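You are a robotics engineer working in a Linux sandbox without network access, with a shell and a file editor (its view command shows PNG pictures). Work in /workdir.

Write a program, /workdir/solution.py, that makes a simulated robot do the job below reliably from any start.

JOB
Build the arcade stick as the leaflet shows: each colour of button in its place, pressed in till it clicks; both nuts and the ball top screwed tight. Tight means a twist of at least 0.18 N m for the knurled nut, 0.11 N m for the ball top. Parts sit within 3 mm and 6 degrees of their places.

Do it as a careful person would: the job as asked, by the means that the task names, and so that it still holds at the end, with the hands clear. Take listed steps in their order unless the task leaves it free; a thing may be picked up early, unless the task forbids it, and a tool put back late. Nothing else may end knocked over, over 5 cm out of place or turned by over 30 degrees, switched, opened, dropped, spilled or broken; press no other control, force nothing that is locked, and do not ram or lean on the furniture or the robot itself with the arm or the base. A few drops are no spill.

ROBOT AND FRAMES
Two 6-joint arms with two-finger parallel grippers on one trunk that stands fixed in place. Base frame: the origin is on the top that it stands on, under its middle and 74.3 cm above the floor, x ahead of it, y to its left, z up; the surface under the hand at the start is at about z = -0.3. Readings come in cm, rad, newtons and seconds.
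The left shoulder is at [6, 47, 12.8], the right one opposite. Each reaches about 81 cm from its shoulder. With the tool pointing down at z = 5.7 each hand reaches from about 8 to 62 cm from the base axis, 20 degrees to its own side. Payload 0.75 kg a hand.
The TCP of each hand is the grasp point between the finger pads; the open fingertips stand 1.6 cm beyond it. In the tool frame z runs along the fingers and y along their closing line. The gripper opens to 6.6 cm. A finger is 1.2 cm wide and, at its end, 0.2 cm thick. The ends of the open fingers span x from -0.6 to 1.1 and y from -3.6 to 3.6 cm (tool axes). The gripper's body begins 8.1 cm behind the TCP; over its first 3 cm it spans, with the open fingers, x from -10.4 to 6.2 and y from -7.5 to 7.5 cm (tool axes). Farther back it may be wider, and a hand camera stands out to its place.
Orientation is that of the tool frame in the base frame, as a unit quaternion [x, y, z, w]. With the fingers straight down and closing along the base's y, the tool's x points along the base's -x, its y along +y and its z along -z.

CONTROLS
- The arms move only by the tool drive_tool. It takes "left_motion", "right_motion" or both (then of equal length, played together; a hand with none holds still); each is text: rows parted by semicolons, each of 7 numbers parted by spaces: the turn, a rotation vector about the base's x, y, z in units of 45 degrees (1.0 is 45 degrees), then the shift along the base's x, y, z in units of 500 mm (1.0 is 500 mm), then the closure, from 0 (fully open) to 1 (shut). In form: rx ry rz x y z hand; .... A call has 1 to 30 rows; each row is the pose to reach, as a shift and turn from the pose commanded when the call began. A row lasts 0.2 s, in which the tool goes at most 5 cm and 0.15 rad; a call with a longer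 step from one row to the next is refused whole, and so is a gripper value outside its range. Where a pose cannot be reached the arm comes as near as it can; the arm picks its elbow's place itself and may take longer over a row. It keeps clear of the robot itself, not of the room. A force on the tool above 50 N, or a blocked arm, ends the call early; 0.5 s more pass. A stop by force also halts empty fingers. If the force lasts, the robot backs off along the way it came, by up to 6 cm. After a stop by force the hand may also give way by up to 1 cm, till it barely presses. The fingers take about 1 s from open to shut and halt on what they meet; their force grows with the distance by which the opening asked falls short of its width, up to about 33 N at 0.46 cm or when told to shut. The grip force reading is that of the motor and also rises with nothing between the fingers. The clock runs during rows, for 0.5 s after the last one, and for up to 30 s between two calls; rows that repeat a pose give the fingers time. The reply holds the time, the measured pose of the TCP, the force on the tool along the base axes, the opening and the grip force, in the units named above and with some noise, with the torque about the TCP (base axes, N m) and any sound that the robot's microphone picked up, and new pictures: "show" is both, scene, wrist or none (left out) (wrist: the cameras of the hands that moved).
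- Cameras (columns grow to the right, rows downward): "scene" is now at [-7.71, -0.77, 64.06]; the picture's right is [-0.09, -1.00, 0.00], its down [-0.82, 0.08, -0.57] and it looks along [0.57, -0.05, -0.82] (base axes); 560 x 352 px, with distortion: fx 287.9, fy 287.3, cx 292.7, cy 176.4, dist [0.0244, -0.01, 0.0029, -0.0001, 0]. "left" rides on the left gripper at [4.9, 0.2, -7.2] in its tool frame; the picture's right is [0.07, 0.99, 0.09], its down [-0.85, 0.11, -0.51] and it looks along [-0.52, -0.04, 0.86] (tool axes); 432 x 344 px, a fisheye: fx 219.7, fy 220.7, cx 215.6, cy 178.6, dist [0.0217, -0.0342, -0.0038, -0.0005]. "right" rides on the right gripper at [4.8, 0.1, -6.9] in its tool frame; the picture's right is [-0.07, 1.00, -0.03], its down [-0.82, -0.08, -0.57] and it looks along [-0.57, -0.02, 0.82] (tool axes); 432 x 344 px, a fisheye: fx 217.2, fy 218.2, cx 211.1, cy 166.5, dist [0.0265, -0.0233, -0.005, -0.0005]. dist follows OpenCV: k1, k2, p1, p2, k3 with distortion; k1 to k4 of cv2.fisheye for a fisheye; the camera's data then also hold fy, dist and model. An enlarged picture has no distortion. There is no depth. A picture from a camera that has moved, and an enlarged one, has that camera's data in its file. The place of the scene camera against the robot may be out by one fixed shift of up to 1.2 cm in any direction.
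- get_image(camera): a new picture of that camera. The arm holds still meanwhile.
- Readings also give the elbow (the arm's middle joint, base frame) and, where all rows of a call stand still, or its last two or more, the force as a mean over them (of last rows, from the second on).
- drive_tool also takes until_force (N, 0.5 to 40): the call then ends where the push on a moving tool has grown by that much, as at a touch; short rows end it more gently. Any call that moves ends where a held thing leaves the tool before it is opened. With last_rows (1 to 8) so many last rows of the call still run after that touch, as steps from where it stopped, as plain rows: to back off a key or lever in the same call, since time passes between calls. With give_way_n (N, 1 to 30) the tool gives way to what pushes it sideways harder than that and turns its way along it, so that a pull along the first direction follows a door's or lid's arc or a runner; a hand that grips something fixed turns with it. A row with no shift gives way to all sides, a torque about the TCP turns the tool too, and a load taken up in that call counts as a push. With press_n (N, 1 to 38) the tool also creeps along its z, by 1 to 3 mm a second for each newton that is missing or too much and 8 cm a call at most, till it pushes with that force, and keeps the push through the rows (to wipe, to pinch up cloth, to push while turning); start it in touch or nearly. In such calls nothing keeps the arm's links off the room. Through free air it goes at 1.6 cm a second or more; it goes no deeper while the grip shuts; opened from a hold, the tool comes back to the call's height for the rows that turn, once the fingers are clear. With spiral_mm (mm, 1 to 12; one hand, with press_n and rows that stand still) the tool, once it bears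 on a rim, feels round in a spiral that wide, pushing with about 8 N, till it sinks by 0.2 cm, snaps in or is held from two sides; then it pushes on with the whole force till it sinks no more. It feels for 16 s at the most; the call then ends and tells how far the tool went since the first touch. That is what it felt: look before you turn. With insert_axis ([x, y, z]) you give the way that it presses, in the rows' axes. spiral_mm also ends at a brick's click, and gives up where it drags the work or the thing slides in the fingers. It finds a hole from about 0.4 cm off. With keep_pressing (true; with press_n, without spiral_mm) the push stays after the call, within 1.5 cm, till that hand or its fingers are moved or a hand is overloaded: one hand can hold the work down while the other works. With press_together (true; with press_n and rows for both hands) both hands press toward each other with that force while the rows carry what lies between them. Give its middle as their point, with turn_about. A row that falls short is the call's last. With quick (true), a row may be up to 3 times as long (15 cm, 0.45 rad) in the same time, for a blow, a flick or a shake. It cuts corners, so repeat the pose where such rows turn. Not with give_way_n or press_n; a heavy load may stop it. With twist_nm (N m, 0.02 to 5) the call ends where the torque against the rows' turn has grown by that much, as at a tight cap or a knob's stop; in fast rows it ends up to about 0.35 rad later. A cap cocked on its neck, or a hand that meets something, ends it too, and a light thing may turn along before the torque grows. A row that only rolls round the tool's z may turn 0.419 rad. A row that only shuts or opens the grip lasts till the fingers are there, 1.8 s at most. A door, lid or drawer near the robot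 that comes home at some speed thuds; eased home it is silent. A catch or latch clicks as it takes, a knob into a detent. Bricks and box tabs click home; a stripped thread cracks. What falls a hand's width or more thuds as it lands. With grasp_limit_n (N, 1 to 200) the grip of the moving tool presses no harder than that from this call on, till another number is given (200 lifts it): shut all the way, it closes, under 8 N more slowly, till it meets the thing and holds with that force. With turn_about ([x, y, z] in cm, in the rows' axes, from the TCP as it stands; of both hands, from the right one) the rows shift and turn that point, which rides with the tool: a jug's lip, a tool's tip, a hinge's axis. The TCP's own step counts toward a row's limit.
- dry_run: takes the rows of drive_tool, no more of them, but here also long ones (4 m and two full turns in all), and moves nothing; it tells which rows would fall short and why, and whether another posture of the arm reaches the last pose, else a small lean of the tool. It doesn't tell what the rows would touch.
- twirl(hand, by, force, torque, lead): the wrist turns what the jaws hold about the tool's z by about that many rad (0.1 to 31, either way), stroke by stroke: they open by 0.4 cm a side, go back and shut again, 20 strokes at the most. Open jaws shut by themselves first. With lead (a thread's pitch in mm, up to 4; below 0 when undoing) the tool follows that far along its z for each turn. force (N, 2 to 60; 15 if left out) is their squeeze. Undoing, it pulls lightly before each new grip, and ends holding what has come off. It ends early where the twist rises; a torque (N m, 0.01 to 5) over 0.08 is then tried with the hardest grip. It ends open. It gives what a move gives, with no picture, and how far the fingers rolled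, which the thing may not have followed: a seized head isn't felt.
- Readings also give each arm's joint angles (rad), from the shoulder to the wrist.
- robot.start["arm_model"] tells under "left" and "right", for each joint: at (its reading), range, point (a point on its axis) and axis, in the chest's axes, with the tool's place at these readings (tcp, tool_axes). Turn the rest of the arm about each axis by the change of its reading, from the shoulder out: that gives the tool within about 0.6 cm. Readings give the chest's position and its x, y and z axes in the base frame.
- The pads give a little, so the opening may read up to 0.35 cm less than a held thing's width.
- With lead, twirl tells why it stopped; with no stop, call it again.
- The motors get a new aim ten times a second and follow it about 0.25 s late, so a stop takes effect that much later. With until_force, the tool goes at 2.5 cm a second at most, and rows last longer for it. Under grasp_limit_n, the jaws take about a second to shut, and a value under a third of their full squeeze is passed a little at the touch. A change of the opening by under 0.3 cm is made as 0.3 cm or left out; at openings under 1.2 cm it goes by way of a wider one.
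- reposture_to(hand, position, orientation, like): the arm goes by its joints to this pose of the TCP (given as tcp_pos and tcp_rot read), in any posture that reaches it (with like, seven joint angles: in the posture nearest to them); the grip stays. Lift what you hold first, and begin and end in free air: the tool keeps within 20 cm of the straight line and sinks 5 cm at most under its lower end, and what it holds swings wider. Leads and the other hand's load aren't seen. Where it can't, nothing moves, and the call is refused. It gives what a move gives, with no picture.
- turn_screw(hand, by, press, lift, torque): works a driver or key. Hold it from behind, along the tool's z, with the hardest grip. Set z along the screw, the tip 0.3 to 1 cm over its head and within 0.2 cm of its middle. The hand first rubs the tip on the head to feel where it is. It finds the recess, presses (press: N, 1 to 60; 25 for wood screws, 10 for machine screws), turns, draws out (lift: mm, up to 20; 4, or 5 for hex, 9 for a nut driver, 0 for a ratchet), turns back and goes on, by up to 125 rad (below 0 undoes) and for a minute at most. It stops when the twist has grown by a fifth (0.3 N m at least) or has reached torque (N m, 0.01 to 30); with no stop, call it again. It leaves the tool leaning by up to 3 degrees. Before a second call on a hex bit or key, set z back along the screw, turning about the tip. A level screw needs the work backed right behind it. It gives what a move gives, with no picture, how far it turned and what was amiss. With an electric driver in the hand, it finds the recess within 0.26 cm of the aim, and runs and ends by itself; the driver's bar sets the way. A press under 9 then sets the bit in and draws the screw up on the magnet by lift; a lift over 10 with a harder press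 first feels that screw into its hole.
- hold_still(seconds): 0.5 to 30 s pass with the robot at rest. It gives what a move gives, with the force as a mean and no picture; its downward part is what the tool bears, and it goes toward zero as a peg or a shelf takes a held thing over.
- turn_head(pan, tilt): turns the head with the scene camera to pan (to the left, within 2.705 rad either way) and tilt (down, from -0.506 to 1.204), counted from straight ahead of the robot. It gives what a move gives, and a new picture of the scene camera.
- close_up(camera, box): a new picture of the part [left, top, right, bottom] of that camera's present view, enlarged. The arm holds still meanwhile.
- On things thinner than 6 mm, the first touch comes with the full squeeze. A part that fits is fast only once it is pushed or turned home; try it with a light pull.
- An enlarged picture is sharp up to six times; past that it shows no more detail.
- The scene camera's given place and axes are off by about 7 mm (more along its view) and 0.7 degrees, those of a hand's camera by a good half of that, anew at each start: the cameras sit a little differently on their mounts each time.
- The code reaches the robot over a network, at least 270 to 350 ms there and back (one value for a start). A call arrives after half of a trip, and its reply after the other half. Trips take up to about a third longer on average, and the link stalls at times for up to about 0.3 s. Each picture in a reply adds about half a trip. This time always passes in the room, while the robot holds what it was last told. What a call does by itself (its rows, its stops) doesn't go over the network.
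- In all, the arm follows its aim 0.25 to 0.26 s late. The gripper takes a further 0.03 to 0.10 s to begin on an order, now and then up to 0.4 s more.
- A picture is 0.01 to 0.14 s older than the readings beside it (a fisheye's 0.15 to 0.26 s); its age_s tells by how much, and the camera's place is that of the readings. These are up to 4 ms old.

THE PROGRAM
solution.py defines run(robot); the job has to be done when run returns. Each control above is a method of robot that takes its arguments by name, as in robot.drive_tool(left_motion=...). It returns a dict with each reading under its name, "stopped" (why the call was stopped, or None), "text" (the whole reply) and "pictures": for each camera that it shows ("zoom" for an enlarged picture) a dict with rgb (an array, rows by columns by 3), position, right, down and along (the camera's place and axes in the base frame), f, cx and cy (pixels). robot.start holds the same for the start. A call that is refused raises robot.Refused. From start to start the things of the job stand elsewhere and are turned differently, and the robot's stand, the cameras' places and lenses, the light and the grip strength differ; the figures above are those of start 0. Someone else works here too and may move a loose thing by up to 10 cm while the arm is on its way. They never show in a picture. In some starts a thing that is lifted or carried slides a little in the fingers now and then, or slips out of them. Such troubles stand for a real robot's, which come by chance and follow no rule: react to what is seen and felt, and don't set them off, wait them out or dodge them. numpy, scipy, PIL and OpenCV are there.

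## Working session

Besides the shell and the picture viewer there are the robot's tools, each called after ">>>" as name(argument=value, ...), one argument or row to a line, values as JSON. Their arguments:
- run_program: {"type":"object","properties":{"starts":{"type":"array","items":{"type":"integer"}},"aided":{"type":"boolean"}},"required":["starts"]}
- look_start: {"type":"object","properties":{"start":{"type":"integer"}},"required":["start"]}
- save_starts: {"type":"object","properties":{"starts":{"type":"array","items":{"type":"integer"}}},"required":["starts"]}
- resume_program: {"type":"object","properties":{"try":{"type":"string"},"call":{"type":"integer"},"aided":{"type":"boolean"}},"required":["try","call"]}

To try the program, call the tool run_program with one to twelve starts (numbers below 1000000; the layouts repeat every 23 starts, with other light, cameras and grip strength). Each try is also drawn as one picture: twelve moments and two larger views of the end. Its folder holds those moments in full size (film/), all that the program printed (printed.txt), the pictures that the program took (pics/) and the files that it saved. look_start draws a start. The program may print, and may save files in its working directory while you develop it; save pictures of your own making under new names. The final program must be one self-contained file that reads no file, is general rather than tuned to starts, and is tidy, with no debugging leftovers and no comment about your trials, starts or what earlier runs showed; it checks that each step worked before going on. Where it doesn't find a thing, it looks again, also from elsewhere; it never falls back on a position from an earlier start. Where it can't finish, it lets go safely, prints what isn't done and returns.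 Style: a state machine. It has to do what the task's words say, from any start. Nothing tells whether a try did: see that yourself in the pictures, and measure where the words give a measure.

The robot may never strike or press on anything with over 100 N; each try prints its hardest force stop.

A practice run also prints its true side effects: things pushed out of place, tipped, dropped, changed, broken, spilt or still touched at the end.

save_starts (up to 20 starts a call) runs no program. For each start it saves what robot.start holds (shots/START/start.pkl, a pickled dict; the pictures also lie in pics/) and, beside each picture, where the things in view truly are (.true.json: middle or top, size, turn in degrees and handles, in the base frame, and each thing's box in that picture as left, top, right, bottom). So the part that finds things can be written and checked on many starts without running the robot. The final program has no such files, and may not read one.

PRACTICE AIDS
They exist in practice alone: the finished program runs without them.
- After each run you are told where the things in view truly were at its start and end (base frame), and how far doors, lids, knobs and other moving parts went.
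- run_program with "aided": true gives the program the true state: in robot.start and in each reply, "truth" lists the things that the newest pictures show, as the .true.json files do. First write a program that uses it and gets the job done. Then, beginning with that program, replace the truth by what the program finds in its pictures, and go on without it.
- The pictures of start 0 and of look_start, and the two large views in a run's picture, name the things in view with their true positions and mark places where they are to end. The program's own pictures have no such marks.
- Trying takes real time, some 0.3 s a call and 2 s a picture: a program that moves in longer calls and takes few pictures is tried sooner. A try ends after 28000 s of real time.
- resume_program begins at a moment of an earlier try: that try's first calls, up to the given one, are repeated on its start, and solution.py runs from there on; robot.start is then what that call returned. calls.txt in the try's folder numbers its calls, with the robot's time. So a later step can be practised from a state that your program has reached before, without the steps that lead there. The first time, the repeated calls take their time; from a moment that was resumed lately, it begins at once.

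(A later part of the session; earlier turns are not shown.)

```bash
cd /workdir; cat src/64_screwing.py src/70_job.py
```

```text
# --------------------------------------------------------------------------
# Screwing a part down
# --------------------------------------------------------------------------

TWIST_MARGIN = 0.11  # the wrist's friction and noise show in the reading
SEAT_STIFFNESS = 0.8  # N m for each radian that a part is turned on after it has met its seat
LEAST_TURN, MOST_TURN = 22.0, 70.0  # it takes a turn between these to run a part down its thread
MOST_STRAIN = 0.5  # a longer turn under load means that the pads slip


class Screwing:
    """Turns a part that stands on its thread down and tight."""

    def __init__(self, bench, arm, step):
        self.bench, self.arm, self.step = bench, arm, step
        self.width = step.kind.width * bench.scale
        self.stroke, self.start, self.lift = plan_turning(bench, arm, step)
        self.wanted = TWISTS[step.kind] + TWIST_MARGIN

    def run(self):
        """Makes strokes till the part resists, and at once resists a new grip too."""
        arm = self.arm
        arm.open_to(self.width + 1.6)
        travel(arm, shifted(self.start, Z * self.lift), self.bench.obstacles())
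        self.take_aim()
        resists = False
        while self.step.turned < MOST_TURN:
            self.take_hold()
            before = self.step.turned
            resists = self.make_stroke(testing=resists)
            arm.grip(self.width + 1.6)
            if resists:
                rise(arm, self.start[2, 3] + self.lift)
                if self.step.turned - before < 2 * MOST_STRAIN:
                    break
            arm.roll(-arm.rolled - self.stroke / 2, 0.4)
            if resists:
                self.take_aim()
        if not LEAST_TURN < self.step.turned < MOST_TURN:
            raise Setback(f"the {self.step} does not come down on its seat")

    def take_aim(self):
        """Looks where the seat is now, since a hard turn can shift the case."""
        known = self.bench.seat(self.step)
        self.bench.sight_case(self.arm.look(known[:3, 3], 0.72))
        self.start = shifted(self.start, (self.bench.seat(self.step) - known)[:3, 3])

    def take_hold(self):
        """Grips the part high enough that the fingertips do not rub on what lies under it."""
        arm = self.arm
        for higher in (0.0, 0.0, 0.1, 0.2):
            goal = shifted(self.start, Z * higher)
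            if length((arm.tool - goal)[:3, 3] * [1, 1, 0.7]) > 0.13:
                settle(arm, goal, 0.13, 0.18, tries=4)
            arm.grip(0)
            if abs(arm.opening + 0.15 - self.width) < 0.4 and arm.tool[2, 3] > self.start[2, 3] - 0.22:
                return
            arm.grip(self.width + 1.6)
        raise Setback(f"the fingers get no hold on the {self.step}")

    def make_stroke(self, testing):
        """Turns in steps that cannot overshoot the wanted twist by much, and tells whether the part resists."""
        done = strain = twist = 0.0
        while done < self.stroke or twist >= self.wanted:
            longest = 0.05 if testing and done < 0.2 else min(self.stroke - done, 0.41)
            angle = max(min((self.wanted + 0.08 - twist) / SEAT_STIFFNESS, longest), 0.04)
            self.arm.roll(angle, 0.21, keep_aim=done > 0)
            done += angle
            self.step.turned += angle
            before, twist = twist, self.arm.twist
            strain = strain + angle if min(before, twist) > self.wanted - 0.08 else 0.0
            if (twist if testing else min(before, twist)) >= self.wanted or strain > MOST_STRAIN:
                return True
        return False
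# --------------------------------------------------------------------------
# The state machine
# --------------------------------------------------------------------------

# Where a hand looks at the case from: back from it, aside, height and roll.
CALIBRATION_VIEWS = ((20, 0, 24, 0), (6, -9, 21, 1.5), (9, 0, 14, 0), (6, 9, 21, -1.5), (14, 0, 31, 0), (27, 0, 16, 0))
TILES = [np.array([x, y, 0.0]) for y in (-48, -24, 0, 24, 48) for x in (8, 32, 56)]
PANEL_LEVEL = 4.8
MOST_SETBACKS, MOST_PRESSES = 20, 5
# How far over its home a part may seem to stand when it has been let go.
MOST_PROUD = {SMALL_BUTTON: 1.2, LARGE_BUTTON: 1.2, NUT: 1.05, BALL: 1.05}
# A button that is cocked in its hole does not look like itself; its foot is about this high over the panel.
COCKED_HEIGHT = -0.6


class State(enum.Enum):
    FIND_CASE = "find_case"
    READ_LEAFLET = "read_leaflet"
    CALIBRATE = "calibrate"
    SURVEY = "survey"
    CHOOSE = "choose"
    SEARCH = "search"
    GRASP = "grasp"
    SET_DOWN = "set_down"
    INSERT = "insert"
    SCREW = "screw"
    CHECK = "check"
    PRESS = "press"
    RESEAT = "reseat"
    FIND_CASE_AGAIN = "find_case_again"
    RECOVER = "recover"
    FINISH = "finish"


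class Job:
    """Each state has the method that its value names, which returns the next state."""

    def __init__(self, robot):
        self.link = Link(robot)
        self.arms = [Arm(self.link, side) for side in ("left", "right")]
        self.head = Head(self.link)
        self.bench = self.first_sight = self.leaflet = self.handling = self.failed = None
        self.steps = self.last_seen = None
        self.setbacks = self.searches = self.doubts = self.presses = self.clicks = 0
        self.undone = []

    def run(self):
        state = State.FIND_CASE
        while state is not None:
            try:
                state = getattr(self, state.value)()
            except Setback as setback:
                print(f"{state.name}: {setback}")
                self.setbacks += 1
                if state is not State.RECOVER:
                    self.failed = state, setback
                state = State.RECOVER
            if state and self.setbacks > MOST_SETBACKS:
                state = State.FINISH

    def nearest_arm(self, point):
        return min(self.arms, key=lambda arm: length(point - arm.foot))

    def park_all(self, but=None):
        for arm in self.arms:
            if arm is not but:
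                park(arm, self.bench.obstacles() if self.bench else [])

    def spot_case(self, level):
        """A picture of the head's camera, the case's fit in it, and the size that goes with this level of its panel."""
        self.park_all()
        guess, scale = guess_case(self.head.turn((0.0, 0.4, -0.4)[self.setbacks % 3], 1.03), level)
        view = self.head.look(carry(guess, CASE_BODY.scaled(1.15 * scale).pieces[0].hull()))
        fit = search_case(view, PANEL.scaled(scale), guess, 2.0)
        if fit.support < 0.4:
            raise Setback("the case is not to be seen")
        return view, fit, scale

    def find_case(self):
        view, fit, scale = self.spot_case(PANEL_LEVEL)
        seen = inverse(view.pose) @ fit.frame
        self.first_sight = view, pose(seen[:3, 3] / scale, seen)
        farther = (PANEL_LEVEL - view.eye[2]) / (fit.frame[2, 3] - view.eye[2])
        case = upright(view.eye + (fit.frame[:3, 3] - view.eye) * farther, yaw_of(fit.frame))
        self.bench = Bench(self.arms, case, scale * farther)
        return State.READ_LEAFLET

    def read_leaflet(self):
        case = [(self.bench.body, self.bench.case)]
        for pan, tilt in ((0.0, 0.8), (0.55, 0.8), (-0.55, 0.8), (0.0, 0.5)):
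            whole = self.head.turn(pan, tilt)
            cover_all(whole, case)
            for outline in blue_patches(whole, 60)[:4]:
                view = self.head.zoom(outline, 1.6)
                cover_all(view, case)
                paints, corners = read_drawing(view) or (None, None)
                if paints is None:
                    continue
                sheet, misfit = locate_sheet(view, corners, self.bench.table)
                if misfit < 5:
                    self.steps, self.leaflet = steps_for(paints), (view, corners)
                    self.bench.fixtures.append(sheet)
                    return State.CALIBRATE
        raise Setback("the leaflet is not to be seen")

    def calibrate(self):
        calibration = Calibration(self.arms, self.bench.case, self.bench.scale)
        obstacles = self.bench.obstacles() + [(TABLE_TOP, pose(8 * Z))]
        for arm in self.arms:
            self.park_all(but=arm)
            calibration.sight_fingers(arm)
            sightings = 0
            for place in CALIBRATION_VIEWS:
                target = carry(calibration.case, 3 * X)
                tool = viewpoint(arm, target, *place, obstacles)
                if tool is not None:
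                    posture = arm.chain.reach(tool)
                    arm.follow(arm.swing(arm.posture, posture) + [posture] * 2)
                    sightings += calibration.sight_case(arm, arm.look(target, 0.6))
                    if calibration.finger_merits[arm] < 0.85:
                        calibration.sight_fingers(arm)
            if sightings < 3 or calibration.finger_merits[arm] < 0.55:
                raise Setback(f"the {arm.side} hand does not see the case and its own fingers")
        if calibration.weed() > 2:
            raise Setback("the case has moved while the hands looked at it")
        view, seen = self.first_sight
        self.head.correct(view, calibration.case @ inverse(pose(seen[:3, 3] * calibration.scale, seen)))
        self.bench = Bench(self.arms, calibration.case, calibration.scale)
        view, corners = self.leaflet
        self.bench.fixtures.append(locate_sheet(self.head.place(view), corners, self.bench.table)[0])
        return State.SURVEY

    def look_over(self, tiles):
        """Looks at squares of the table with the head, and then closely at what is new in them."""
        bench = self.bench
        self.park_all()
        for tile in tiles:
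            view = self.head.look(tile + grid((-16, 19), (-17, 17), (bench.table,), 0)[:, :3])
            for part in bench.find(view, tile + grid((-8, 0, 8), (-8, 0, 8), (0,), 0)[:, :3], 4.5):
                if not bench.knows(part):
                    half = part.shape.radius + 3
                    view = self.head.look(part.middle + grid((-half, half), (-half, half), (-2, 4), 0)[:, :3])
                    bench.note(bench.find(view, [part.spot], 1.5))

    def look_closely(self, spots):
        """Looks with the hands at spots of the table, till the part that is missing turns up."""
        bench = self.bench
        for spot in spots:
            arm = self.nearest_arm(spot)
            tool = viewpoint(arm, spot, min(2, length(spot - arm.foot) - 24), 0, 18, 0, bench.obstacles())
            if tool is None or self.candidates():
                continue
            self.park_all(but=arm)
            arm.open_to(FULL_OPENING)
            travel(arm, tool, bench.obstacles())
            seen = bench.find(arm.look(spot, 0.55), spot + grid((-4, 4), (-4, 4), (0,), 0)[:, :3], 4.5)
            bench.note(seen, outdating=True)

    def spots_by_promise(self):
        """All spots of the table: first those that the head cannot see, or near where the part was lost."""
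        bench, eye = self.bench, self.head.whole.eye
        solid = bench.fixtures + [(bench.body, bench.case)]

        def remoteness(spot):
            hidden = clearance((np.linspace(spot, eye, 40), np.zeros(40)), solid) < 3.0
            return (25.0 if self.last_seen is None else length((spot - self.last_seen)[:2])) + 15.0 * (not hidden)

        spots = grid(np.arange(0.0, 61, 10), np.arange(-50.0, 51, 10), (bench.table,), 0)[:, :3]
        return sorted((spot for spot in spots if clearance((spot[None] + 2.5 * Z, np.zeros(1)), solid) > -2), key=remoteness)

    def survey(self):
        self.look_over(TILES)
        self.setbacks = 0
        return State.CHOOSE

    def candidates(self):
        return [part for part in self.bench.loose if self.steps[0].takes(part)]

    def surplus(self):
        """Parts of which more were seen than the kit has, so that some of them are something else."""
        return [part for part in self.bench.loose if sum(step.takes(part) for step in self.steps)
                < sum((other.kind, other.paint) == (part.kind, part.paint) for other in self.bench.loose)]

    def choose(self):
        if not self.steps:
            return State.FINISH
        bench, step, parts = self.bench, self.steps[0], self.candidates()
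        if not parts:
            return State.SEARCH
        parts = sorted(parts, key=lambda part: -part.merit)[:sum(other.takes(parts[0]) for other in self.steps)]
        plan = cheapest(plan_fitting(bench, self.arms, part, step) for part in parts)
        if plan is None or plan.cost > 4 * RELAY_COST:
            plan = cheapest([plan, *(plan_relay(bench, self.arms, part, step) for part in parts)])
        if plan is None:
            self.lose(parts[0], parts[0].spot)
            raise Setback(f"no hand can bring the {step} to its place")
        self.handling = Handling(bench, plan)
        return State.GRASP

    def lose(self, part, near):
        """Gives up what was known about a part's place."""
        self.bench.forget(part)
        self.last_seen, self.searches = near * [1, 1, 0], 0

    def search(self):
        """Looks for the part that is missing, each time in another way."""
        self.searches += 1
        if self.searches == 1:
            self.look_over([] if self.last_seen is None else [self.last_seen])
        elif self.searches == 2:
            self.look_closely([part.spot for part in self.surplus()] + self.spots_by_promise()[:8])
        elif self.searches == 3:
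            self.look_over(TILES)
        elif self.searches == 4:
            self.look_closely(self.spots_by_promise()[8:])
        else:
            print(f"The {self.steps[0]} is not to be found.")
            return State.FINISH
        return State.CHOOSE

    def grasp(self):
        handling = self.handling
        self.park_all(but=handling.arm)
        self.last_seen, self.searches = handling.part.spot * [1, 1, 0], 0
        if not handling.approach():
            raise Setback(f"the {self.steps[0]} is not where it was")
        handling.take(self.bench.table)
        return State.INSERT if handling.step else State.SET_DOWN

    def set_down(self):
        self.handling.set_down()
        return State.CHOOSE

    def insert(self):
        self.handling.insert()
        self.bench.fitted.append(self.steps[0])
        self.handling.leave_seat()
        return State.CHECK

    def check(self):
        """Makes sure that the part stands in its seat."""
        handling, step = self.handling, self.steps[0]
        if step.kind in BUTTONS and self.link.clicks > self.clicks:
            return self.step_done()
        frame = handling.sight_seated()
        proud = math.inf if frame is None else step_between(self.bench.seat(step), frame)[2]
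        if proud > (0.6 if self.presses > 1 else MOST_PROUD.get(step.kind, 0.4)):
            return self.doubt(frame)
        if step.kind in BUTTONS:
            return State.PRESS
        return State.SCREW if step.kind in TWISTS else self.step_done()

    def doubt(self, frame):
        """Looks from other sides at a part that does not seem to be in its seat, before that is believed."""
        handling, step = self.handling, self.steps[0]
        self.doubts += 1
        if self.doubts % 3:
            handling.look_from(1.2 * (-1) ** self.doubts)
            return State.CHECK
        if frame is None and step.kind in BUTTONS and self.doubts == 3:
            frame = handling.seat(COCKED_HEIGHT)
        if frame is not None:
            handling.part.frame = handling.plan.source = frame
            return State.RESEAT
        self.bench.fitted.remove(step)
        self.lose(handling.part, self.bench.seat(step)[:3, 3])
        raise Setback(f"the {step} is not in its seat")

    def press(self):
        self.presses += 1
        self.handling.press()
        if self.link.clicks > self.clicks:
            return self.step_done()
        if self.presses < MOST_PRESSES:
            raise Setback(f"the {self.steps[0]} did not click")
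        self.undone.append(f"{self.steps[0]} (in its place, but it did not click)")
        return self.step_done()

    def screw(self):
        arm = self.handling.arm = self.nearest_arm(self.bench.seat(self.steps[0])[:3, 3])
        self.park_all(but=arm)
        Screwing(self.bench, arm, self.steps[0]).run()
        return self.step_done()

    def reseat(self):
        """Takes up again a part that has stuck on its way in."""
        self.setbacks += 1
        self.bench.fitted.remove(self.steps[0])
        self.bench.loose.append(self.handling.part)
        self.handling.hover()
        self.handling.take(self.bench.case[2, 3] + lowest_floor(self.steps[0]) * self.bench.scale)
        return State.INSERT

    def step_done(self):
        self.steps.pop(0)
        self.setbacks = self.searches = self.doubts = self.presses = 0
        self.clicks, self.last_seen = self.link.clicks, None
        return State.CHOOSE

    def recover(self):
        """Gets the hand clear after a setback, and decides where to take the work up again."""
        handling, (state, setback) = self.handling, self.failed
        if state in (State.FIND_CASE, State.READ_LEAFLET, State.CALIBRATE):
            return State.FIND_CASE
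        if state in (State.SURVEY, State.CHOOSE, State.SEARCH, State.FIND_CASE_AGAIN):
            return state
        arm = handling.arm
        if handling.holding:
            rise(arm, handling.free_height())
        else:
            if handling.grip is not None:
                self.lose(handling.part, arm.tool[:3, 3])
            if state is State.GRASP:
                arm.bad_stances.append(handling.plan.source @ handling.plan.hold)
            handling.let_go(arm.tool[2, 3] + 3.0)
        return State.FIND_CASE_AGAIN if isinstance(setback, CaseLost) else self.resume()

    def resume(self):
        handling = self.handling
        if handling.holding:
            if handling.step and handling.tries < len(PROBES) and not isinstance(self.failed[1], Unhandy):
                return State.INSERT
            handling.arm.bad_stances.append(handling.plan.target @ handling.plan.hold)
            return State.SET_DOWN
        if self.steps[0] in self.bench.fitted:
            handling.look_from(0.0)
            return State.CHECK
        return State.CHOOSE if handling.part in self.bench.loose else State.SEARCH

    def find_case_again(self):
        """Finds the case with the head after the hand has lost sight of it."""
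        bench = self.bench
        view, fit, _ = self.spot_case(bench.case[2, 3])
        bench.case = upright(view.on_level(view.project(fit.frame[:3, 3]), bench.case[2, 3]), yaw_of(fit.frame))
        return self.resume()

    def finish(self):
        try:
            if self.handling and self.handling.holding:
                rise(self.handling.arm, self.handling.free_height())
                self.handling.set_down()
            elif self.handling:
                self.handling.let_go(self.handling.arm.tool[2, 3])
            self.park_all()
        except Setback as setback:
            print(f"The hands stay where they are: {setback}")
        if self.steps is None:
            print("Not done: the whole build.")
        elif self.undone or self.steps:
            print("Not done:", ", ".join(map(str, self.undone + self.steps)))
        else:
            print("The arcade stick is built.")


def run(robot):
    Job(robot).run()
```

```bash
cd /workdir; cat src/62_handling.py src/60_moves.py
```

```text
# --------------------------------------------------------------------------
# Handling one part, from the table to its seat
# --------------------------------------------------------------------------

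# Where a part is tried, one try after the other: how far from its seat, and in which direction.
PROBES = [np.zeros(3)] * 2 + [0.2 * turn(Z * way * math.pi / 3) @ X for way in (0, 3, 1, 4, 2, 5)]
# How far under a ledge a part must seem to be, to be surely past it; a thread stops it sooner.
SURE_DEPTH, DEPTH_TO_THREAD = 0.75, {NUT: 0.4, BALL: 0.3}
PRESS_FORCES = (12.0, 22.0, 29.0, 35.0)


class Handling:
    """Carries out a plan. While the part is held, grip is its pose in the tool's frame."""

    def __init__(self, bench, plan):
        self.bench, self.plan = bench, plan
        self.arm, self.part, self.step, self.kind = plan.arm, plan.part, plan.step, plan.part.kind
        self.width = self.kind.width * bench.scale
        self.grip = None
        self.amends, self.probe = np.zeros((2, 3))
        self.tries, self.touched = 0, False

    @property
    def holding(self):
        return self.grip is not None and self.arm.closure == 1 and self.arm.opening > 0.4 * self.width

    @property
    def held(self):
        return self.arm.tool @ self.grip

    def at_height(self, frame, height):
        """A pose of the part slid along the camera's line of sight, on which a picture tells least."""
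        sight = carry(frame, Z * self.part.shape.height / 2) - carry(self.arm.tool, self.arm.mount[:3, 3])
        return shifted(frame, sight / sight[2] * (height - frame[2, 3]))

    def hover(self):
        lift = hover_lift(self.part, self.bench.scale)
        self.arm.open_to(FULL_OPENING)
        travel(self.arm, shifted(self.plan.source @ self.plan.hold, Z * lift), self.bench.obstacles())

    def approach(self):
        """Hovers over the part and looks at it. Tells whether it still lies as planned."""
        arm, part, plan = self.arm, self.part, self.plan
        self.hover()
        seen = self.bench.sight_part(arm.look(part.middle, 0.65), part, plan.source)
        if seen is None:
            self.bench.forget(part)
            return False
        frame = self.kind.facing_like(seen.frame, plan.source)
        if frame[2, 3] < self.bench.table + 0.9:
            frame = self.at_height(frame, self.bench.table)
        moved = step_between(plan.source, frame)
        part.frame = plan.source = frame
        return length(moved[:2]) < 1.2 and abs(moved[5]) < 0.25

    def take(self, floor):
        """Grips and lifts the part; the fingertips go no lower than the floor."""
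        arm, part, plan = self.arm, self.part, self.plan
        goal = plan.source @ plan.hold
        on_floor = lowest_tip(goal) < floor
        goal = shifted(goal, Z * max(floor + 0.1 - lowest_tip(goal), 0))
        clear = carry(plan.source, Z * part.shape.height)[2] + 0.4 - lowest_tip(goal)
        opening = min(self.width + 1.4, FULL_OPENING)
        arm.open_to(opening)
        settle(arm, shifted(goal, Z * clear), min(0.25, (opening - self.width) / 4), 0.3)
        settle(arm, goal, 0.15, 0.1 if part.shape.height < 1.6 and not on_floor else 0.2, tries=4)
        if on_floor:
            touch_down(arm)
        grip = inverse(arm.tool) @ plan.source
        arm.grip(0)
        if not -0.55 < arm.opening - self.width < 0.4:
            raise Setback(f"the fingers did not close on the {self.kind.name}")
        self.grip = shifted(grip, -Y * grip[1, 3])
        self.bench.loose.remove(part)
        rise(arm, goal[2, 3] + hover_lift(part, self.bench.scale))
        self.sight_held(arm.look(carry(self.held, Z), 0.6), trust=0)

    def sight_held(self, view, trust=0.15):
        """Finds how the part sits in the fingers; trust is the start that the known grip has over a new one."""
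        if not self.holding:
            raise Setback(f"the {self.kind.name} has left the fingers")
        shape, twist = self.part.shape, 0.01 if self.kind.period else 1e-4
        kept = refine(view, shape, self.held, (0.01, 0.01, 0.01, 0.002, 0.002, twist / 5), reaches=(2, 2))
        fit = track(view, shape, self.held, (0.2, 0.1, 0.15, 0.015, 0.02, twist), 0.6)
        if fit.support < kept.support + trust * (1 - kept.support) / 0.4:
            fit = kept
        if fit.support < 0.46:
            fit = self.search_held(view, fit, twist)
        held = self.at_height(fit.frame, self.held[2, 3]) if self.kind is BALL else fit.frame
        self.grip = inverse(self.arm.tool) @ held
        if tilt_of(self.plan.hold @ self.grip) > 0.25:
            raise Unhandy(f"the {self.kind.name} has tipped in the fingers")
        return fit

    def search_held(self, view, fit, twist):
        """A fit where the part may have slid or tipped to, if that is much better than the one given."""
        shape, paints = self.part.shape, paint_map(view)

        def merit(other):
            return other.support * paint_shares(view, paints, shape, other.frame)[self.part.paint]

        fits = [track(view, shape, self.held, (0.8, 0.15, 0.4, 0.015, 0.02, twist), 1.6)]
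        if self.kind in BUTTONS and self.touched:
            pivot = pose(Z * 0.7 * shape.height)
            for way in np.arange(8) * math.pi / 4:
                tipped = self.held @ pivot @ pose(rotation=turn(0.5 * turn(Z * way) @ X)) @ inverse(pivot)
                fits.append(track(view, shape, tipped, (0.8, 0.15, 0.4, 0.1, 0.1, twist), 1.6))
        best = max(fits, key=merit)
        return best if merit(best) > merit(fit) + 0.15 else fit

    def sight(self):
        """Finds the part and the case in one picture, so that the camera's errors cancel out."""
        view = self.arm.look(carry(self.arm.tool, [-0.5, 0, 2.5]), 0.72)
        self.sight_held(view)
        self.bench.sight_case(view, [(self.part.shape, self.held)])

    def carry_to(self, goal):
        hull = carry(self.grip, np.vstack([piece.hull()[::4] for piece in self.part.shape.solids]))
        travel(self.arm, goal, self.bench.obstacles(), np.c_[hull, np.zeros(len(hull))])

    def seat(self, height):
        """The pose that the part is to have when its foot is at a height over the panel."""
        seat = shifted(self.bench.seat(self.step, height), self.amends + self.probe)
        return self.kind.facing_like(seat, self.plan.target)

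    def tool_at(self, height):
        return self.seat(height) @ inverse(self.grip)

    def offset(self):
        """What the part lacks to stand over its seat (x, y, yaw), and the height of its foot."""
        held = self.held
        height = (inverse(self.seat(0)) @ held)[2, 3] / self.bench.scale
        seat = self.seat(height)
        yaw = yaw_of(inverse(held) @ seat) if self.kind.period else 0.0
        return np.r_[(seat - held)[:2, 3], yaw], height

    def insert(self):
        """Brings the part down into its seat as far as the fingers allow."""
        arm, step = self.arm, self.step
        self.probe = PROBES[self.tries % len(PROBES)]
        self.tries += 1
        self.carry_to(self.tool_at(step.entry + HOVER))
        self.sight()
        if step.entry not in step.ledges:
            settle(arm, self.tool_at(step.entry + 0.4), 0.15, 0.3)
        went_in = all(self.pass_ledge(ledge) for ledge in step.ledges)
        if self.kind in TWISTS:
            went_in = self.catch_thread()
        elif went_in and self.kind is not GATE:
            arm.move(self.tool_at(lowest_held(step)), 0.6, touching=True)
        if not went_in:
            raise Setback(f"the {self.kind.name} catches on its way in")

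    def pass_ledge(self, ledge):
        """Takes the part past a height at which it can catch, and tells whether that worked."""
        if self.offset()[1] > ledge + 0.7:
            settle(self.arm, self.tool_at(ledge + 0.4), 0.2, 0.2, tries=3)
            self.sight()
        if self.kind is BALL and not self.touched:
            self.sound(ledge)
        self.touched = True
        if self.kind is GATE:
            # The fingers do not fit into the well beside the gate, so it is let go right over it.
            self.centre_over(ledge, tries=20)
            return True
        self.centre_over(ledge, tries=4)
        return self.feel_past(ledge)

    def centre_over(self, ledge, tries):
        """Brings the part to rest right over its seat, with its foot all but down at a ledge."""
        for attempt in range(tries):
            miss, height = self.offset()
            centred = length(miss * [1, 1, self.part.shape.core]) < 0.04 + 0.002 * attempt
            if height < ledge + (0.12 if centred else -0.12):
                return
            self.arm.sink(self.held[:3, 3], miss, DIP * np.clip((height - ledge - 0.08) / 0.3, 0, 1), touching=False)

    def sound(self, ledge):
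        """Touches a ledge with the part's foot, beside its bore, and amends the seat's place by that height."""
        aside = 0.45 * self.arm.tool[:3, 1]
        settle(self.arm, shifted(self.tool_at(ledge + 0.4), aside), 0.1, 0.15)
        touch_down(self.arm)
        error = (self.held - self.at_height(self.held, self.seat(ledge)[2, 3]))[:3, 3]
        self.amends = error * min(1, 0.5 / max(length(error), 1e-6))
        self.arm.move(shifted(self.arm.tool, 0.4 * Z), 0.4)
        settle(self.arm, self.tool_at(ledge + 0.4), 0.2, 0.2, tries=3)

    def feel_past(self, ledge):
        """Lets the part sink past a ledge, and sways it while it rests there. Tells whether it got past."""
        stalls = 0
        for _ in range(30):
            miss, height = self.offset()
            if height < ledge - DEPTH_TO_THREAD.get(self.kind, SURE_DEPTH):
                return True
            if stalls == 6:
                break
            sway = 0.05 * min(stalls, 4) if stalls > 1 else 0.0
            self.arm.sink(self.held[:3, 3], miss, DIP * min(1 + 0.3 * stalls, 2), sway)
            stalls = stalls + 1 if self.offset()[1] > height - 0.08 else 0
        return False

    def catch_thread(self):
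        """Lets the part sink onto its thread, turns it, and tells whether the thread has taken it."""
        touch_down(self.arm)
        lean = max(math.pi - tilt_of(self.arm.tool), 0.06)
        angle = min(HARMLESS_LEAN / lean, 2.85 - self.arm.rolled)
        for _ in range(3):
            if abs(self.arm.twist) < 0.2:
                self.arm.roll(angle / 3, 0.2, keep_aim=True)
        return withstands_pull(self.arm)

    def free_height(self):
        """A height of the TCP at which the part in the hand is clear of its seat."""
        over_seat = self.tool_at(self.step.entry + HOVER)[2, 3] if self.step else 0.0
        return max(self.arm.tool[2, 3] + 1.5, over_seat)

    def let_go(self, height):
        """Opens the fingers, and lifts the TCP to a height."""
        self.arm.grip(self.width + 0.8)
        self.grip = None
        rise(self.arm, height)

    def leave_seat(self):
        self.let_go(self.tool_at(self.step.entry + HOVER)[2, 3])
        self.amends, self.probe = np.zeros((2, 3))

    def set_down(self):
        """Stands the part on the table."""
        self.tries += 1
        hold, planned = inverse(self.grip), self.step is None and self.tries == 1
        goal = (self.plan.target if planned else plan_setting_down(self.bench, self.arm, self.part, hold)) @ hold
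        goal = shifted(goal, Z * max(self.bench.table - lowest_tip(goal), 0))
        self.carry_to(shifted(goal, 2 * Z))
        settle(self.arm, shifted(goal, 0.6 * Z), 0.4, 0.3, tries=2)
        touch_down(self.arm)
        held = self.held
        self.part.frame = upright([*held[:2, 3], self.bench.table], yaw_of(held))
        self.bench.loose.append(self.part)
        self.let_go(goal[2, 3] + hover_lift(self.part, self.bench.scale))

    def press(self):
        """Presses the button with the shut fingers, harder and harder, till it clicks."""
        arm, clicks = self.arm, self.arm.link.clicks
        tool = self.seat(self.step.home) @ self.plan.hold
        tip = np.array([0.22 - 0.5 * np.clip(tool[2, 0] / 0.08, -1, 1), 0.0, FINGERTIP])
        cap = carry(self.seat(self.step.home + 0.2), Z * self.part.shape.height)
        touch = pose(cap - tool[:3, :3] @ tip, tool)
        arm.grip(0)
        if length(step_between(arm.tool, tool)[3:]) > 0.15:
            travel(arm, shifted(touch, 2.0 * Z), self.bench.obstacles())
        settle(arm, shifted(touch, 0.4 * Z), 0.2, 0.2)
        arm.move(shifted(touch, -0.2 * Z), 0.3, touching=True)
        for force in PRESS_FORCES:
            if arm.link.clicks == clicks:
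                arm.push(carry(arm.tool, tip), force)
        rise(arm, touch[2, 3] + 2.0)
        arm.grip(FULL_OPENING)

    def look_from(self, roll):
        """Takes the empty hand over the seat, turned by an angle."""
        seat, obstacles = self.bench.seat(self.step, self.step.entry)[:3, 3], self.bench.obstacles()
        tool = viewpoint(self.arm, seat, 1.0, 0.0, seat[2] + 6.5, roll, obstacles)
        if tool is not None:
            self.arm.open_to(FULL_OPENING)
            travel(self.arm, tool, obstacles)

    def sight_seated(self):
        """The pose in which the part stands at its seat, or None if it is not there."""
        self.arm.grip(FULL_OPENING)
        view = self.arm.look(self.seat(self.step.home)[:3, 3], 0.72)
        self.bench.sight_case(view)
        seat = self.seat(self.step.home)
        # The joystick unit's body looks too much like the rim of the well.
        shape = Shape(*self.part.shape.solids[1:]) if self.kind is STICK else self.part.shape
        spread = (0.08, 0.08, 0.3, 0.02, 0.02, 0.02 if self.kind.period else 1e-4)
        fit = max((refine(view, shape, shifted(seat, Z * height), spread)
                   for height in np.arange(-0.2, self.step.entry - self.step.home + 0.3, 0.2)),
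                  key=lambda fit: fit.support)
        return fit.frame if fit.support > 0.45 else None


def lowest_tip(tool):
    return carry(tool, Fingers.BODY[:2])[:, 2].min()
# --------------------------------------------------------------------------
# Moves of a hand
# --------------------------------------------------------------------------

DIP = 0.006  # how far the shoulder's aim leads when the hand feels its way down


def travel(arm, goal, obstacles, load=()):
    """Takes the hand through free air to a pose; load is the balls that make up what it holds."""
    arm.follow(route(arm, goal, np.vstack([finger_balls(arm.opening), *load]), obstacles))


def park(arm, obstacles):
    """Takes the hand out of the way of the other hand and of the head's camera."""
    goal = pose([30.0, 1.25 * arm.chain.shoulder[1], 27.0], DOWN)
    if length(step_between(arm.tool, goal)[:3]) > 6:
        travel(arm, goal, obstacles)


def rise(arm, height):
    """Lifts the TCP to a height, however deep its last command lay."""
    goal = raised(arm, arm.posture, height, 0)
    for _ in range(7):
        if arm.tool[2, 3] > height - 0.4:
            return
        arm.move(goal, 1.5)
    raise Setback("the hand does not come up")


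def settle(arm, goal, aside, height, tries=5):
    """Repeats a move until the tool rests near enough to a pose, and tells whether it does."""
    far_off = False
    for _ in range(tries):
        arm.move(goal, 1.2)
        miss = arm.tool[:3, 3] - goal[:3, 3]
        was_far_off, far_off = far_off, max(miss[2], length(miss[:2])) > 0.7
        if miss[2] > 2.0 or (far_off and was_far_off):
            raise Setback("something is in the hand's way")
        if length(miss[:2]) < aside and abs(miss[2]) < height:
            return True
    return False


def touch_down(arm):
    """Lowers the hand, which is all but in touch, till it bears lightly on what lies under it."""
    stalls = 0
    for _ in range(7):
        height = arm.tool[2, 3]
        arm.sink(carry(arm.tool, Z * FINGERTIP), np.zeros(3), DIP * (1.3 + 0.8 * stalls))
        stalls = stalls + 1 if arm.tool[2, 3] > height - 0.08 else 0
        if stalls == 2:
            return


def withstands_pull(arm):
    """Whether what the hand holds stays down under a light pull."""
    height = arm.tool[2, 3]
    for _ in range(3):
        arm.sink(carry(arm.tool, Z * FINGERTIP), np.zeros(3), -1.3 * DIP)
    return arm.tool[2, 3] < height + 0.45


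def viewpoint(arm, target, back, aside, height, roll, obstacles):
    """A pose from which the hand's camera sees a point, as near as can be to the one described."""
    foot, bearing = arm.foot, arm.bearing(target)
    distance = length((target - foot)[:2]) - back
    for nearer in range(0, 24, 2):
        tool = pose(foot + turn(Z * bearing) @ [distance - nearer, aside, height], turn(Z * (bearing + roll)) @ DOWN)
        lean = turn_vector(turn_between(tool[:3, :3] @ [-0.4, 0, 0.92], target - carry(tool, arm.mount[:3, 3])))
        tool = pose(tool[:3, 3], turn(lean * 0.55 / max(length(lean), 0.55)) @ tool[:3, :3])
        posture = arm.chain.reach(tool)
        if posture is not None and posture[2] > 0.6 \
                and clearance(arm_balls(arm, posture, finger_balls(FULL_OPENING)), obstacles) > 3:
            return tool
    return None
```

```bash
cd /workdir; cat src/32_arm.py src/26_kit.py
```

```text
# --------------------------------------------------------------------------
# Driving an arm whose joints stick and whose readings are offset
# --------------------------------------------------------------------------

FULL_OPENING = 6.6
FINGERTIP = 1.6
ROW_SHIFT, ROW_TURN = 3.0, 0.1
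SHOULDER, WRIST, ROLL = 1, slice(3, 6), 5
JOINT_STIFFNESS = np.array([165.0, 180.0, 440.0, 68.0, 140.0, 30.0])


class Setback(Exception):
    """A step did not work out."""


class Unhandy(Setback):
    """A step cannot be done with this arm or with this grip."""


class Link:
    """The robot and its newest readings."""

    def __init__(self, robot):
        self.robot = robot
        self.readings = dict(robot.start)
        self.clicks = 0

    def call(self, control, **arguments):
        try:
            reply = getattr(self.robot, control)(**arguments)
        except self.robot.Refused as refusal:
            raise Setback(f"{control} was refused: {refusal}") from refusal
        self.readings.update(reply)
        self.clicks += bool(re.search(r"heard.*(snap|click)", reply["text"]))
        return reply

    def close_up(self, camera, middle, half, size):
        """An enlarged picture about a pixel; the box is kept inside the camera's picture."""
        half = np.minimum(half, np.array(size) / 2)
        middle = np.clip(middle, half, np.array(size) - half)
        box = [int(round(edge)) for edge in (*(middle - half), *(middle + half))]
        return View(self.call("close_up", camera=camera, box=box)["pictures"]["zoom"])


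class Arm:
    """One arm. Poses and postures are true ones, unless they are named as told."""

    def __init__(self, link, side):
        self.link, self.side = link, side
        start = link.readings
        self.chain = Kinematics(start["arm_model"][side], start["chest position"])
        self.foot = self.chain.shoulder * [1, 1, 0]
        self.offsets, self.mount_error, self.slack = np.zeros((3, 6))
        self.tried_out, self.bad_stances = {}, []
        self.closure = float(np.clip(1 - self.opening / FULL_OPENING, 0, 1))
        self.lens = View(start["pictures"][side])
        self.told_mount = inverse(self.told) @ self.lens.told

    def _read(self, name):
        return np.array(self.link.readings[f"{self.side}_{name}"], float)

    @property
    def told(self):
        return pose(self._read("tcp_pos"), Rotation.from_quat(self._read("tcp_rot")).as_matrix())

    @property
    def joints(self):
        coarse = self._read("joint angles")[MOVING_JOINTS]
        fine = self.chain.solve(self.told, coarse)
        return coarse if fine is None else fine

    @property
    def posture(self):
        return self.joints + self.offsets

    @property
    def tool(self):
        return self.chain.forward(self.posture)

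    @property
    def mount(self):
        return nudged(self.told_mount, self.mount_error)

    @property
    def opening(self):
        return float(self._read("gripper_width"))

    @property
    def rolled(self):
        """How far the hand is turned from its middle, in the sense that tightens."""
        return self.chain.roll_sense * self.posture[ROLL]

    @property
    def in_touch(self):
        """Whether the upward or downward force on the tool is more than the joints' friction makes up."""
        return abs(self._read("ft_force")[2]) > 12.5

    @property
    def twist(self):
        """The torque that resists a tightening turn."""
        return float(-self._read("moment") @ self.told[:3, 2])

    def bearing(self, point):
        return math.atan2(point[1] - self.chain.shoulder[1], point[0] - self.chain.shoulder[0])

    def look(self, point=None, half_angle=0.55):
        """An enlarged picture of the hand's camera about a point, or about the fingertips."""
        point = carry(self.tool, Z * FINGERTIP) if point is None else point
        middle = self.lens.project_local(carry(inverse(self.tool @ self.mount), point))
        half = np.full(2, min(half_angle * self.lens.focal[0], self.lens.height / 2))
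        return self.place(self.link.close_up(self.side, middle, half, (self.lens.width, self.lens.height)))

    def place(self, view):
        """Gives a picture of the hand's camera its true pose, and marks the fingers in it."""
        tool = self.tool
        view.pose = nudged(tool @ inverse(self.told) @ view.told, self.mount_error)
        for finger in Fingers(self.opening).both(Fingers.BODY):
            view.cover(carry(tool, finger))
        return view

    def _levers(self, posture):
        """How far the wrist stands out from the shoulder and from the elbow."""
        points = self.chain.chain(posture)[1]
        return np.linalg.norm((points[4] - points[1:3])[:, :2], axis=1)

    def dead_band(self, posture):
        """How far each joint's aim must lead before the joint follows."""
        return np.array([2.6, 5.5 + 0.28 * self._levers(posture)[0], 7.8, 1.7, 2.9, 2.5]) * 1e-3

    def command(self, aim):
        """The pose to ask for, so that the joints tend to an aim under the arm's own weight."""
        shoulder, elbow = self._levers(aim)
        return self.chain.forward(aim - np.array([0, 0.56 * shoulder - 2.4, 0.19 * elbow, 0, 0, 0]) * 1e-3)

    def _aims(self, path):
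        """Aims for told joint angles along a path, which lead each joint by its dead band."""
        headings, anchor = np.zeros_like(path), self.joints
        for row, joints in enumerate(path):
            moved = np.abs(joints - anchor) > 0.0012
            headings[row] = np.sign(joints - anchor) * moved
            anchor = np.where(moved, joints, anchor)
        for row in range(len(path) - 2, -1, -1):
            headings[row] = np.where(headings[row] == 0, headings[row + 1], headings[row])
        aims, slack = [], np.zeros(6)
        for joints, heading in zip(path, headings):
            slack = np.where(heading == 0, slack, heading * self.dead_band(joints))
            aims.append(joints + slack)
        return aims

    def _send(self, poses):
        """Drives from the first of these commanded poses through the others."""
        route = [poses[0]]
        for goal in poses[1:]:
            last = route[-1]
            step = step_between(last, goal)
            longest_turn = 0.41 if length(step[:5]) < 0.002 else 0.14
            pieces = int(max(length(step[:3]) / 4.8, length(step[3:]) / longest_turn)) + 1
            route += [blend(last, goal, (i + 1) / pieces) for i in range(pieces)]
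        for first in range(0, len(route) - 1, 30):
            motion = motion_text(route[first:first + 31], self.closure)
            reply = self.link.call("drive_tool", **{f"{self.side}_motion": motion})
            if reply["stopped"]:
                self.slack = np.zeros(6)
                raise Setback(f"a move was stopped: {reply['stopped']}")

    def _drive(self, aims):
        self._send([self.command(aim) for aim in (self.joints + self.slack, *aims)])
        self.slack = aims[-1] - self.joints

    def follow(self, path, touching=False):
        """Moves through postures, one for each row. In free air, where it ends tells the slack anew."""
        before = self.joints
        path = np.array(path) - self.offsets
        aims = self._aims(path)
        self._drive(aims)
        if not (touching or self.in_touch):
            after = self.joints
            band = self.dead_band(after)
            self.slack = np.clip(aims[-1] - np.where(np.abs(after - before) > 0.006, path[-1], after), -band, band)

    def line(self, start, goal, step=ROW_SHIFT):
        """Postures that take the tool straight from a posture to a pose, and slow at the end."""
        origin = self.chain.forward(start)
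        way = step_between(origin, goal)
        path = [start]
        for share in eased(max(length(way[:3]), length(way[3:]) * ROW_SHIFT / ROW_TURN), step):
            path.append(self.chain.solve(blend(origin, goal, share), path[-1]))
            if path[-1] is None:
                raise Unhandy("a straight move leaves the arm's reach")
        return path[1:]

    def swing(self, start, goal):
        """Postures that turn the joints evenly from one posture to another."""
        poses = [self.chain.forward(start + (goal - start) * share) for share in np.linspace(0, 1, 5)]
        steps = [step_between(a, b) for a, b in zip(poses, poses[1:])]
        rows = int(sum(max(length(s[:3]) / ROW_SHIFT, length(s[3:]) / ROW_TURN) for s in steps) / 1.3) + 1
        return [start + (goal - start) * (row + 1) / rows for row in range(rows)]

    def move(self, goal, step=ROW_SHIFT, touching=False):
        self.follow(self.line(self.posture, goal, step), touching)

    def sink(self, point, miss, dip, sway=0.0, touching=True):
        """Dips the shoulder alone, so that the tool bears lightly on what it meets.

        The wrist meanwhile makes up for a miss (x, y, yaw) of a point that rides with the tool,
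        and sways that point about.
        """
        posture = self.posture
        jacobian = self.chain.jacobian(posture, point)[1][[0, 1, 5]]
        beats = np.arange(1, 19) * 2 * math.pi / 18 if sway else np.zeros(1)
        swaying = sway * np.c_[np.sin(3 * beats), 1.2 * np.sin(beats), 0.1 * np.sin(2 * beats)]
        shifts = np.vstack([swaying @ turn(Z * self.bearing(point)).T, np.zeros((3, 3))])
        path = np.tile(posture, (len(shifts), 1))
        path[:, WRIST] += np.linalg.solve(jacobian[:, WRIST], (shifts + miss - jacobian[:, SHOULDER] * dip / 2).T).T
        path[1:, SHOULDER] += dip
        self.follow(path, touching)

    def push(self, point, force):
        """Bears straight down with a point of the tool that is in touch."""
        joints = self.joints
        lead = -self.chain.jacobian(self.posture, point)[1][2] / 100 * force / JOINT_STIFFNESS
        aim = joints + lead + np.sign(lead) * self.dead_band(joints) * (np.abs(lead) > 0.002)
        self._drive([*np.linspace(joints + self.slack, aim, 6)[1:], aim, aim])

    def roll(self, by, step, keep_aim=False):
        """Turns the hand about its axis in the sense that tightens. The other joints rest, or keep their aim."""
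        aim, rows = self.joints, int(abs(by) / step) + 1
        aim += self.slack * (1 if keep_aim else np.eye(6)[ROLL])
        shares = np.minimum(np.arange(rows + 2) / rows, 1)
        self._drive([aim + np.eye(6)[ROLL] * self.chain.roll_sense * by * share for share in shares])

    def admits(self, tool, lift):
        """Whether the robot lets the open hand come down to a pose, with a little room to spare toward its body."""
        key = (np.rint(tool / [0.1, 0.1, 0.1, 0.2]) + 0.0).tobytes()
        if key not in self.tried_out:
            inward = 0.3 * unit(min((self.foot - tool[:3, 3], -tool[:3, 3]), key=length) * [1, 1, 0])
            postures = [self.chain.reach(shifted(tool, inward + Z * height)) for height in np.linspace(lift, 0, 8)]
            if any(posture is None for posture in postures):
                return False
            descent = np.array(postures) - self.offsets
            aims = [*np.linspace(self.joints + self.slack, descent[0], 12), *descent[1:]]
            motion = {f"{self.side}_motion": motion_text([self.command(aim) for aim in aims], 0.0)}
            self.tried_out[key] = "fall short" not in self.link.call("dry_run", **motion)["text"]
        return self.tried_out[key]

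    def open_to(self, opening):
        """Sets the opening that the fingers take up during the next move."""
        self.closure = float(np.clip(1 - opening / FULL_OPENING, 0, 1))

    def grip(self, opening):
        self.open_to(opening)
        self._drive([self.joints + self.slack] * 2)


def motion_text(poses, closure):
    """The rows that lead from the first pose through the others."""
    rows, turned = [], np.zeros(3)
    for goal in poses[1:]:
        short = turn_vector(goal[:3, :3] @ poses[0][:3, :3].T)
        turned = min((short, short - 2 * math.pi * unit(short)), key=lambda way: length(way - turned))
        rows.append((*(turned / (math.pi / 4)), *((goal - poses[0])[:3, 3] / 50), closure))
    return "; ".join(" ".join(f"{value:.6f}" for value in row) for row in rows)


def eased(distance, step):
    """Shares of a way, row by row, with ever shorter steps toward its end."""
    left, stride = [0.0, 0.0], min(0.04, step)
    while left[-1] + stride < distance:
        left.append(left[-1] + stride)
        stride = min(2.4 * stride, step)
    return 1 - np.array(left[::-1]) / max(distance, 1e-9)
# --------------------------------------------------------------------------
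# The kit at its nominal size; the case's frame lies in the middle of its panel
# --------------------------------------------------------------------------

UPPER_ROW = [(-1.8, 0.8), (2.8, 2.0), (7.4, 2.0), (12.0, 1.2)]
SMALL_HOLES = [(7.4, 6.9), (12.0, 6.9)]
LARGE_HOLES = UPPER_ROW + [(x, y - 4.7) for x, y in UPPER_ROW]
WELL = (-10.0, -0.8)
STUDS = [(-10.0, 4.4), (-10.0, -6.0)]
CASE_HEIGHT = 5.2
STUD_HEIGHT = 1.8

PANEL = Shape(Prism((16.0, 9.5), 0, 0, corner=0.6, solid=False),
              Prism(2.59, 0, 0, corner=0.02, at=WELL, solid=False),
              Prism((5.0, 1.1), 0, 0, corner=0.02, at=(-0.5, 7.1), solid=False),
              *(Prism(1.57, 0, 0, at=at, solid=False, stripe=True) for at in SMALL_HOLES),
              *(Prism(1.87, 0, 0, at=at, solid=False, stripe=True) for at in LARGE_HOLES))
CASE_BODY = Shape(Prism((16.0, 9.5), -CASE_HEIGHT, 0, corner=0.6))
CASE_OPENINGS = Shape(Prism(2.59, -1, 0, corner=0.02, at=WELL),
                      *(Prism(1.5, -1, 0, at=at) for at in SMALL_HOLES),
                      *(Prism(1.8, -1, 0, at=at) for at in LARGE_HOLES))


@dataclass(frozen=True, eq=False)
class Kind:
    """A sort of part. Its frame lies in the middle of its foot."""

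    name: str
    shape: Shape
    paints: tuple
    width: float  # between the fingers that hold it
    tips: float  # height of their tips over its foot
    period: float = 0.0  # the turn after which it looks the same; 0 if it is round
    skews: tuple = (0.0,)  # turns against the part at which the fingers can take it

    def facing_like(self, frame, model):
        """Of the poses in which a part looks as in this one, the one that is turned most like the model."""
        yaw = yaw_of(inverse(frame) @ model)
        return nudged(frame, (0, 0, 0, 0, 0, yaw - wrap(yaw, self.period) if self.period else yaw))


def button_shape(body):
    return Shape(Prism(body, 0.25, 2.0), Prism(body + 0.28, 2.0, 2.36), Prism(body - 0.11, 2.36, 2.87))


SMALL_BUTTON = Kind("small button", button_shape(1.12), ("orange", "blue"), 2.8, 1.3)
LARGE_BUTTON = Kind("large button", button_shape(1.42), ("red", "yellow", "green", "plain"), 3.4, 1.3)
STICK = Kind("joystick unit",
             Shape(Prism(2.54, 0, 2.48, corner=0.32), Prism(0.45, 2.48, 7.3), Prism(0.29, 7.3, 8.28)),
             ("plain",), 5.05, 1.3, math.pi / 2)
GATE = Kind("square gate", Shape(Prism(2.5, 0.03, 0.77, corner=0.32), Prism(0.75, 0, 0.78, corner=0.02, solid=False)),
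            ("yellow",), 5.0, 0.3, math.pi / 2)
PLATE = Kind("mounting plate",
             Shape(Prism((2.89, 6.68), 0.04, 0.46, corner=0.62), Prism(0.79, 0, 0.47, solid=False),
                   *(Prism(0.37, 0, 0.47, at=(0, y), solid=False) for y in (5.2, -5.2))),
             ("plain",), 5.8, -0.5, math.pi, (math.pi / 2,))
NUT = Kind("knurled nut", Shape(Prism(1.22, 0.45, 1.3), Prism(1.13, 1.4, 1.4), Prism(0.33, 0, 1.41, solid=False)),
           ("plain",), 2.45, 0.3)
WASHER = Kind("dust washer", Shape(Prism(1.89, 0, 0.3), Prism(0.5, 0, 0.3, solid=False)), ("red",), 3.75, -0.5)
SLEEVE = Kind("shaft sleeve", Shape(Prism(0.74, 0, 3.0), Prism(0.49, 0, 3.0, solid=False)), ("black",), 1.48, 1.0)
BALL = Kind("ball top", Shape(Sphere(1.72, 1.55)), ("red",), 3.44, 0.6)
BUTTONS = (SMALL_BUTTON, LARGE_BUTTON)
KINDS = (*BUTTONS, STICK, GATE, PLATE, NUT, WASHER, SLEEVE, BALL)

# The twists that count as tight, in N m.
TWISTS = {NUT: 0.18, BALL: 0.11}

# Heights over the table at which a part's foot may lie: two parts come on a wooden rest.
LEVELS = {PLATE: (1.6, 0.0), WASHER: (1.4, 0.0)}

WELL_DEPTH = 3.4
SHAFT_TOP, SHAFT_SHOULDER = 8.3 - WELL_DEPTH, 7.3 - WELL_DEPTH


@dataclass(eq=False)
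class Step:
    """A part's place in the case. Heights are those of its foot over the panel."""

    kind: Kind
    paint: str
    place: tuple
    entry: float  # from here on the way leads straight down
    ledges: tuple  # here it can catch on the way
    home: float
    turned: float = 0.0  # how far the part has been screwed on

    def takes(self, part):
        return (part.kind, part.paint) == (self.kind, self.paint)

    def __str__(self):
        paint = self.paint.replace("plain", "white") + " " if self.kind in BUTTONS else ""
        return f"{paint}{self.kind.name}"


def steps_for(paints):
    """The leaflet's steps in their order, given the paints of its ten buttons."""
    kinds = [SMALL_BUTTON] * len(SMALL_HOLES) + [LARGE_BUTTON] * len(LARGE_HOLES)
    return [*(Step(*button, 0.0, (0.0,), -2.0) for button in zip(kinds, paints, SMALL_HOLES + LARGE_HOLES)),
            Step(STICK, "plain", WELL, 0.0, (0.0,), -WELL_DEPTH),
            Step(GATE, "yellow", WELL, SHAFT_TOP, (0.0,), -0.85),
            Step(PLATE, "plain", WELL, SHAFT_TOP, (STUD_HEIGHT,), 0.0),
            *(Step(NUT, "plain", stud, STUD_HEIGHT, (STUD_HEIGHT,), 0.5) for stud in STUDS),
            Step(WASHER, "red", WELL, SHAFT_TOP, (SHAFT_TOP, SHAFT_SHOULDER), 0.5),
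            Step(SLEEVE, "black", WELL, SHAFT_TOP, (SHAFT_TOP, SHAFT_SHOULDER), 0.8),
            Step(BALL, "red", WELL, SHAFT_TOP, (SHAFT_TOP,), SHAFT_SHOULDER)]
```

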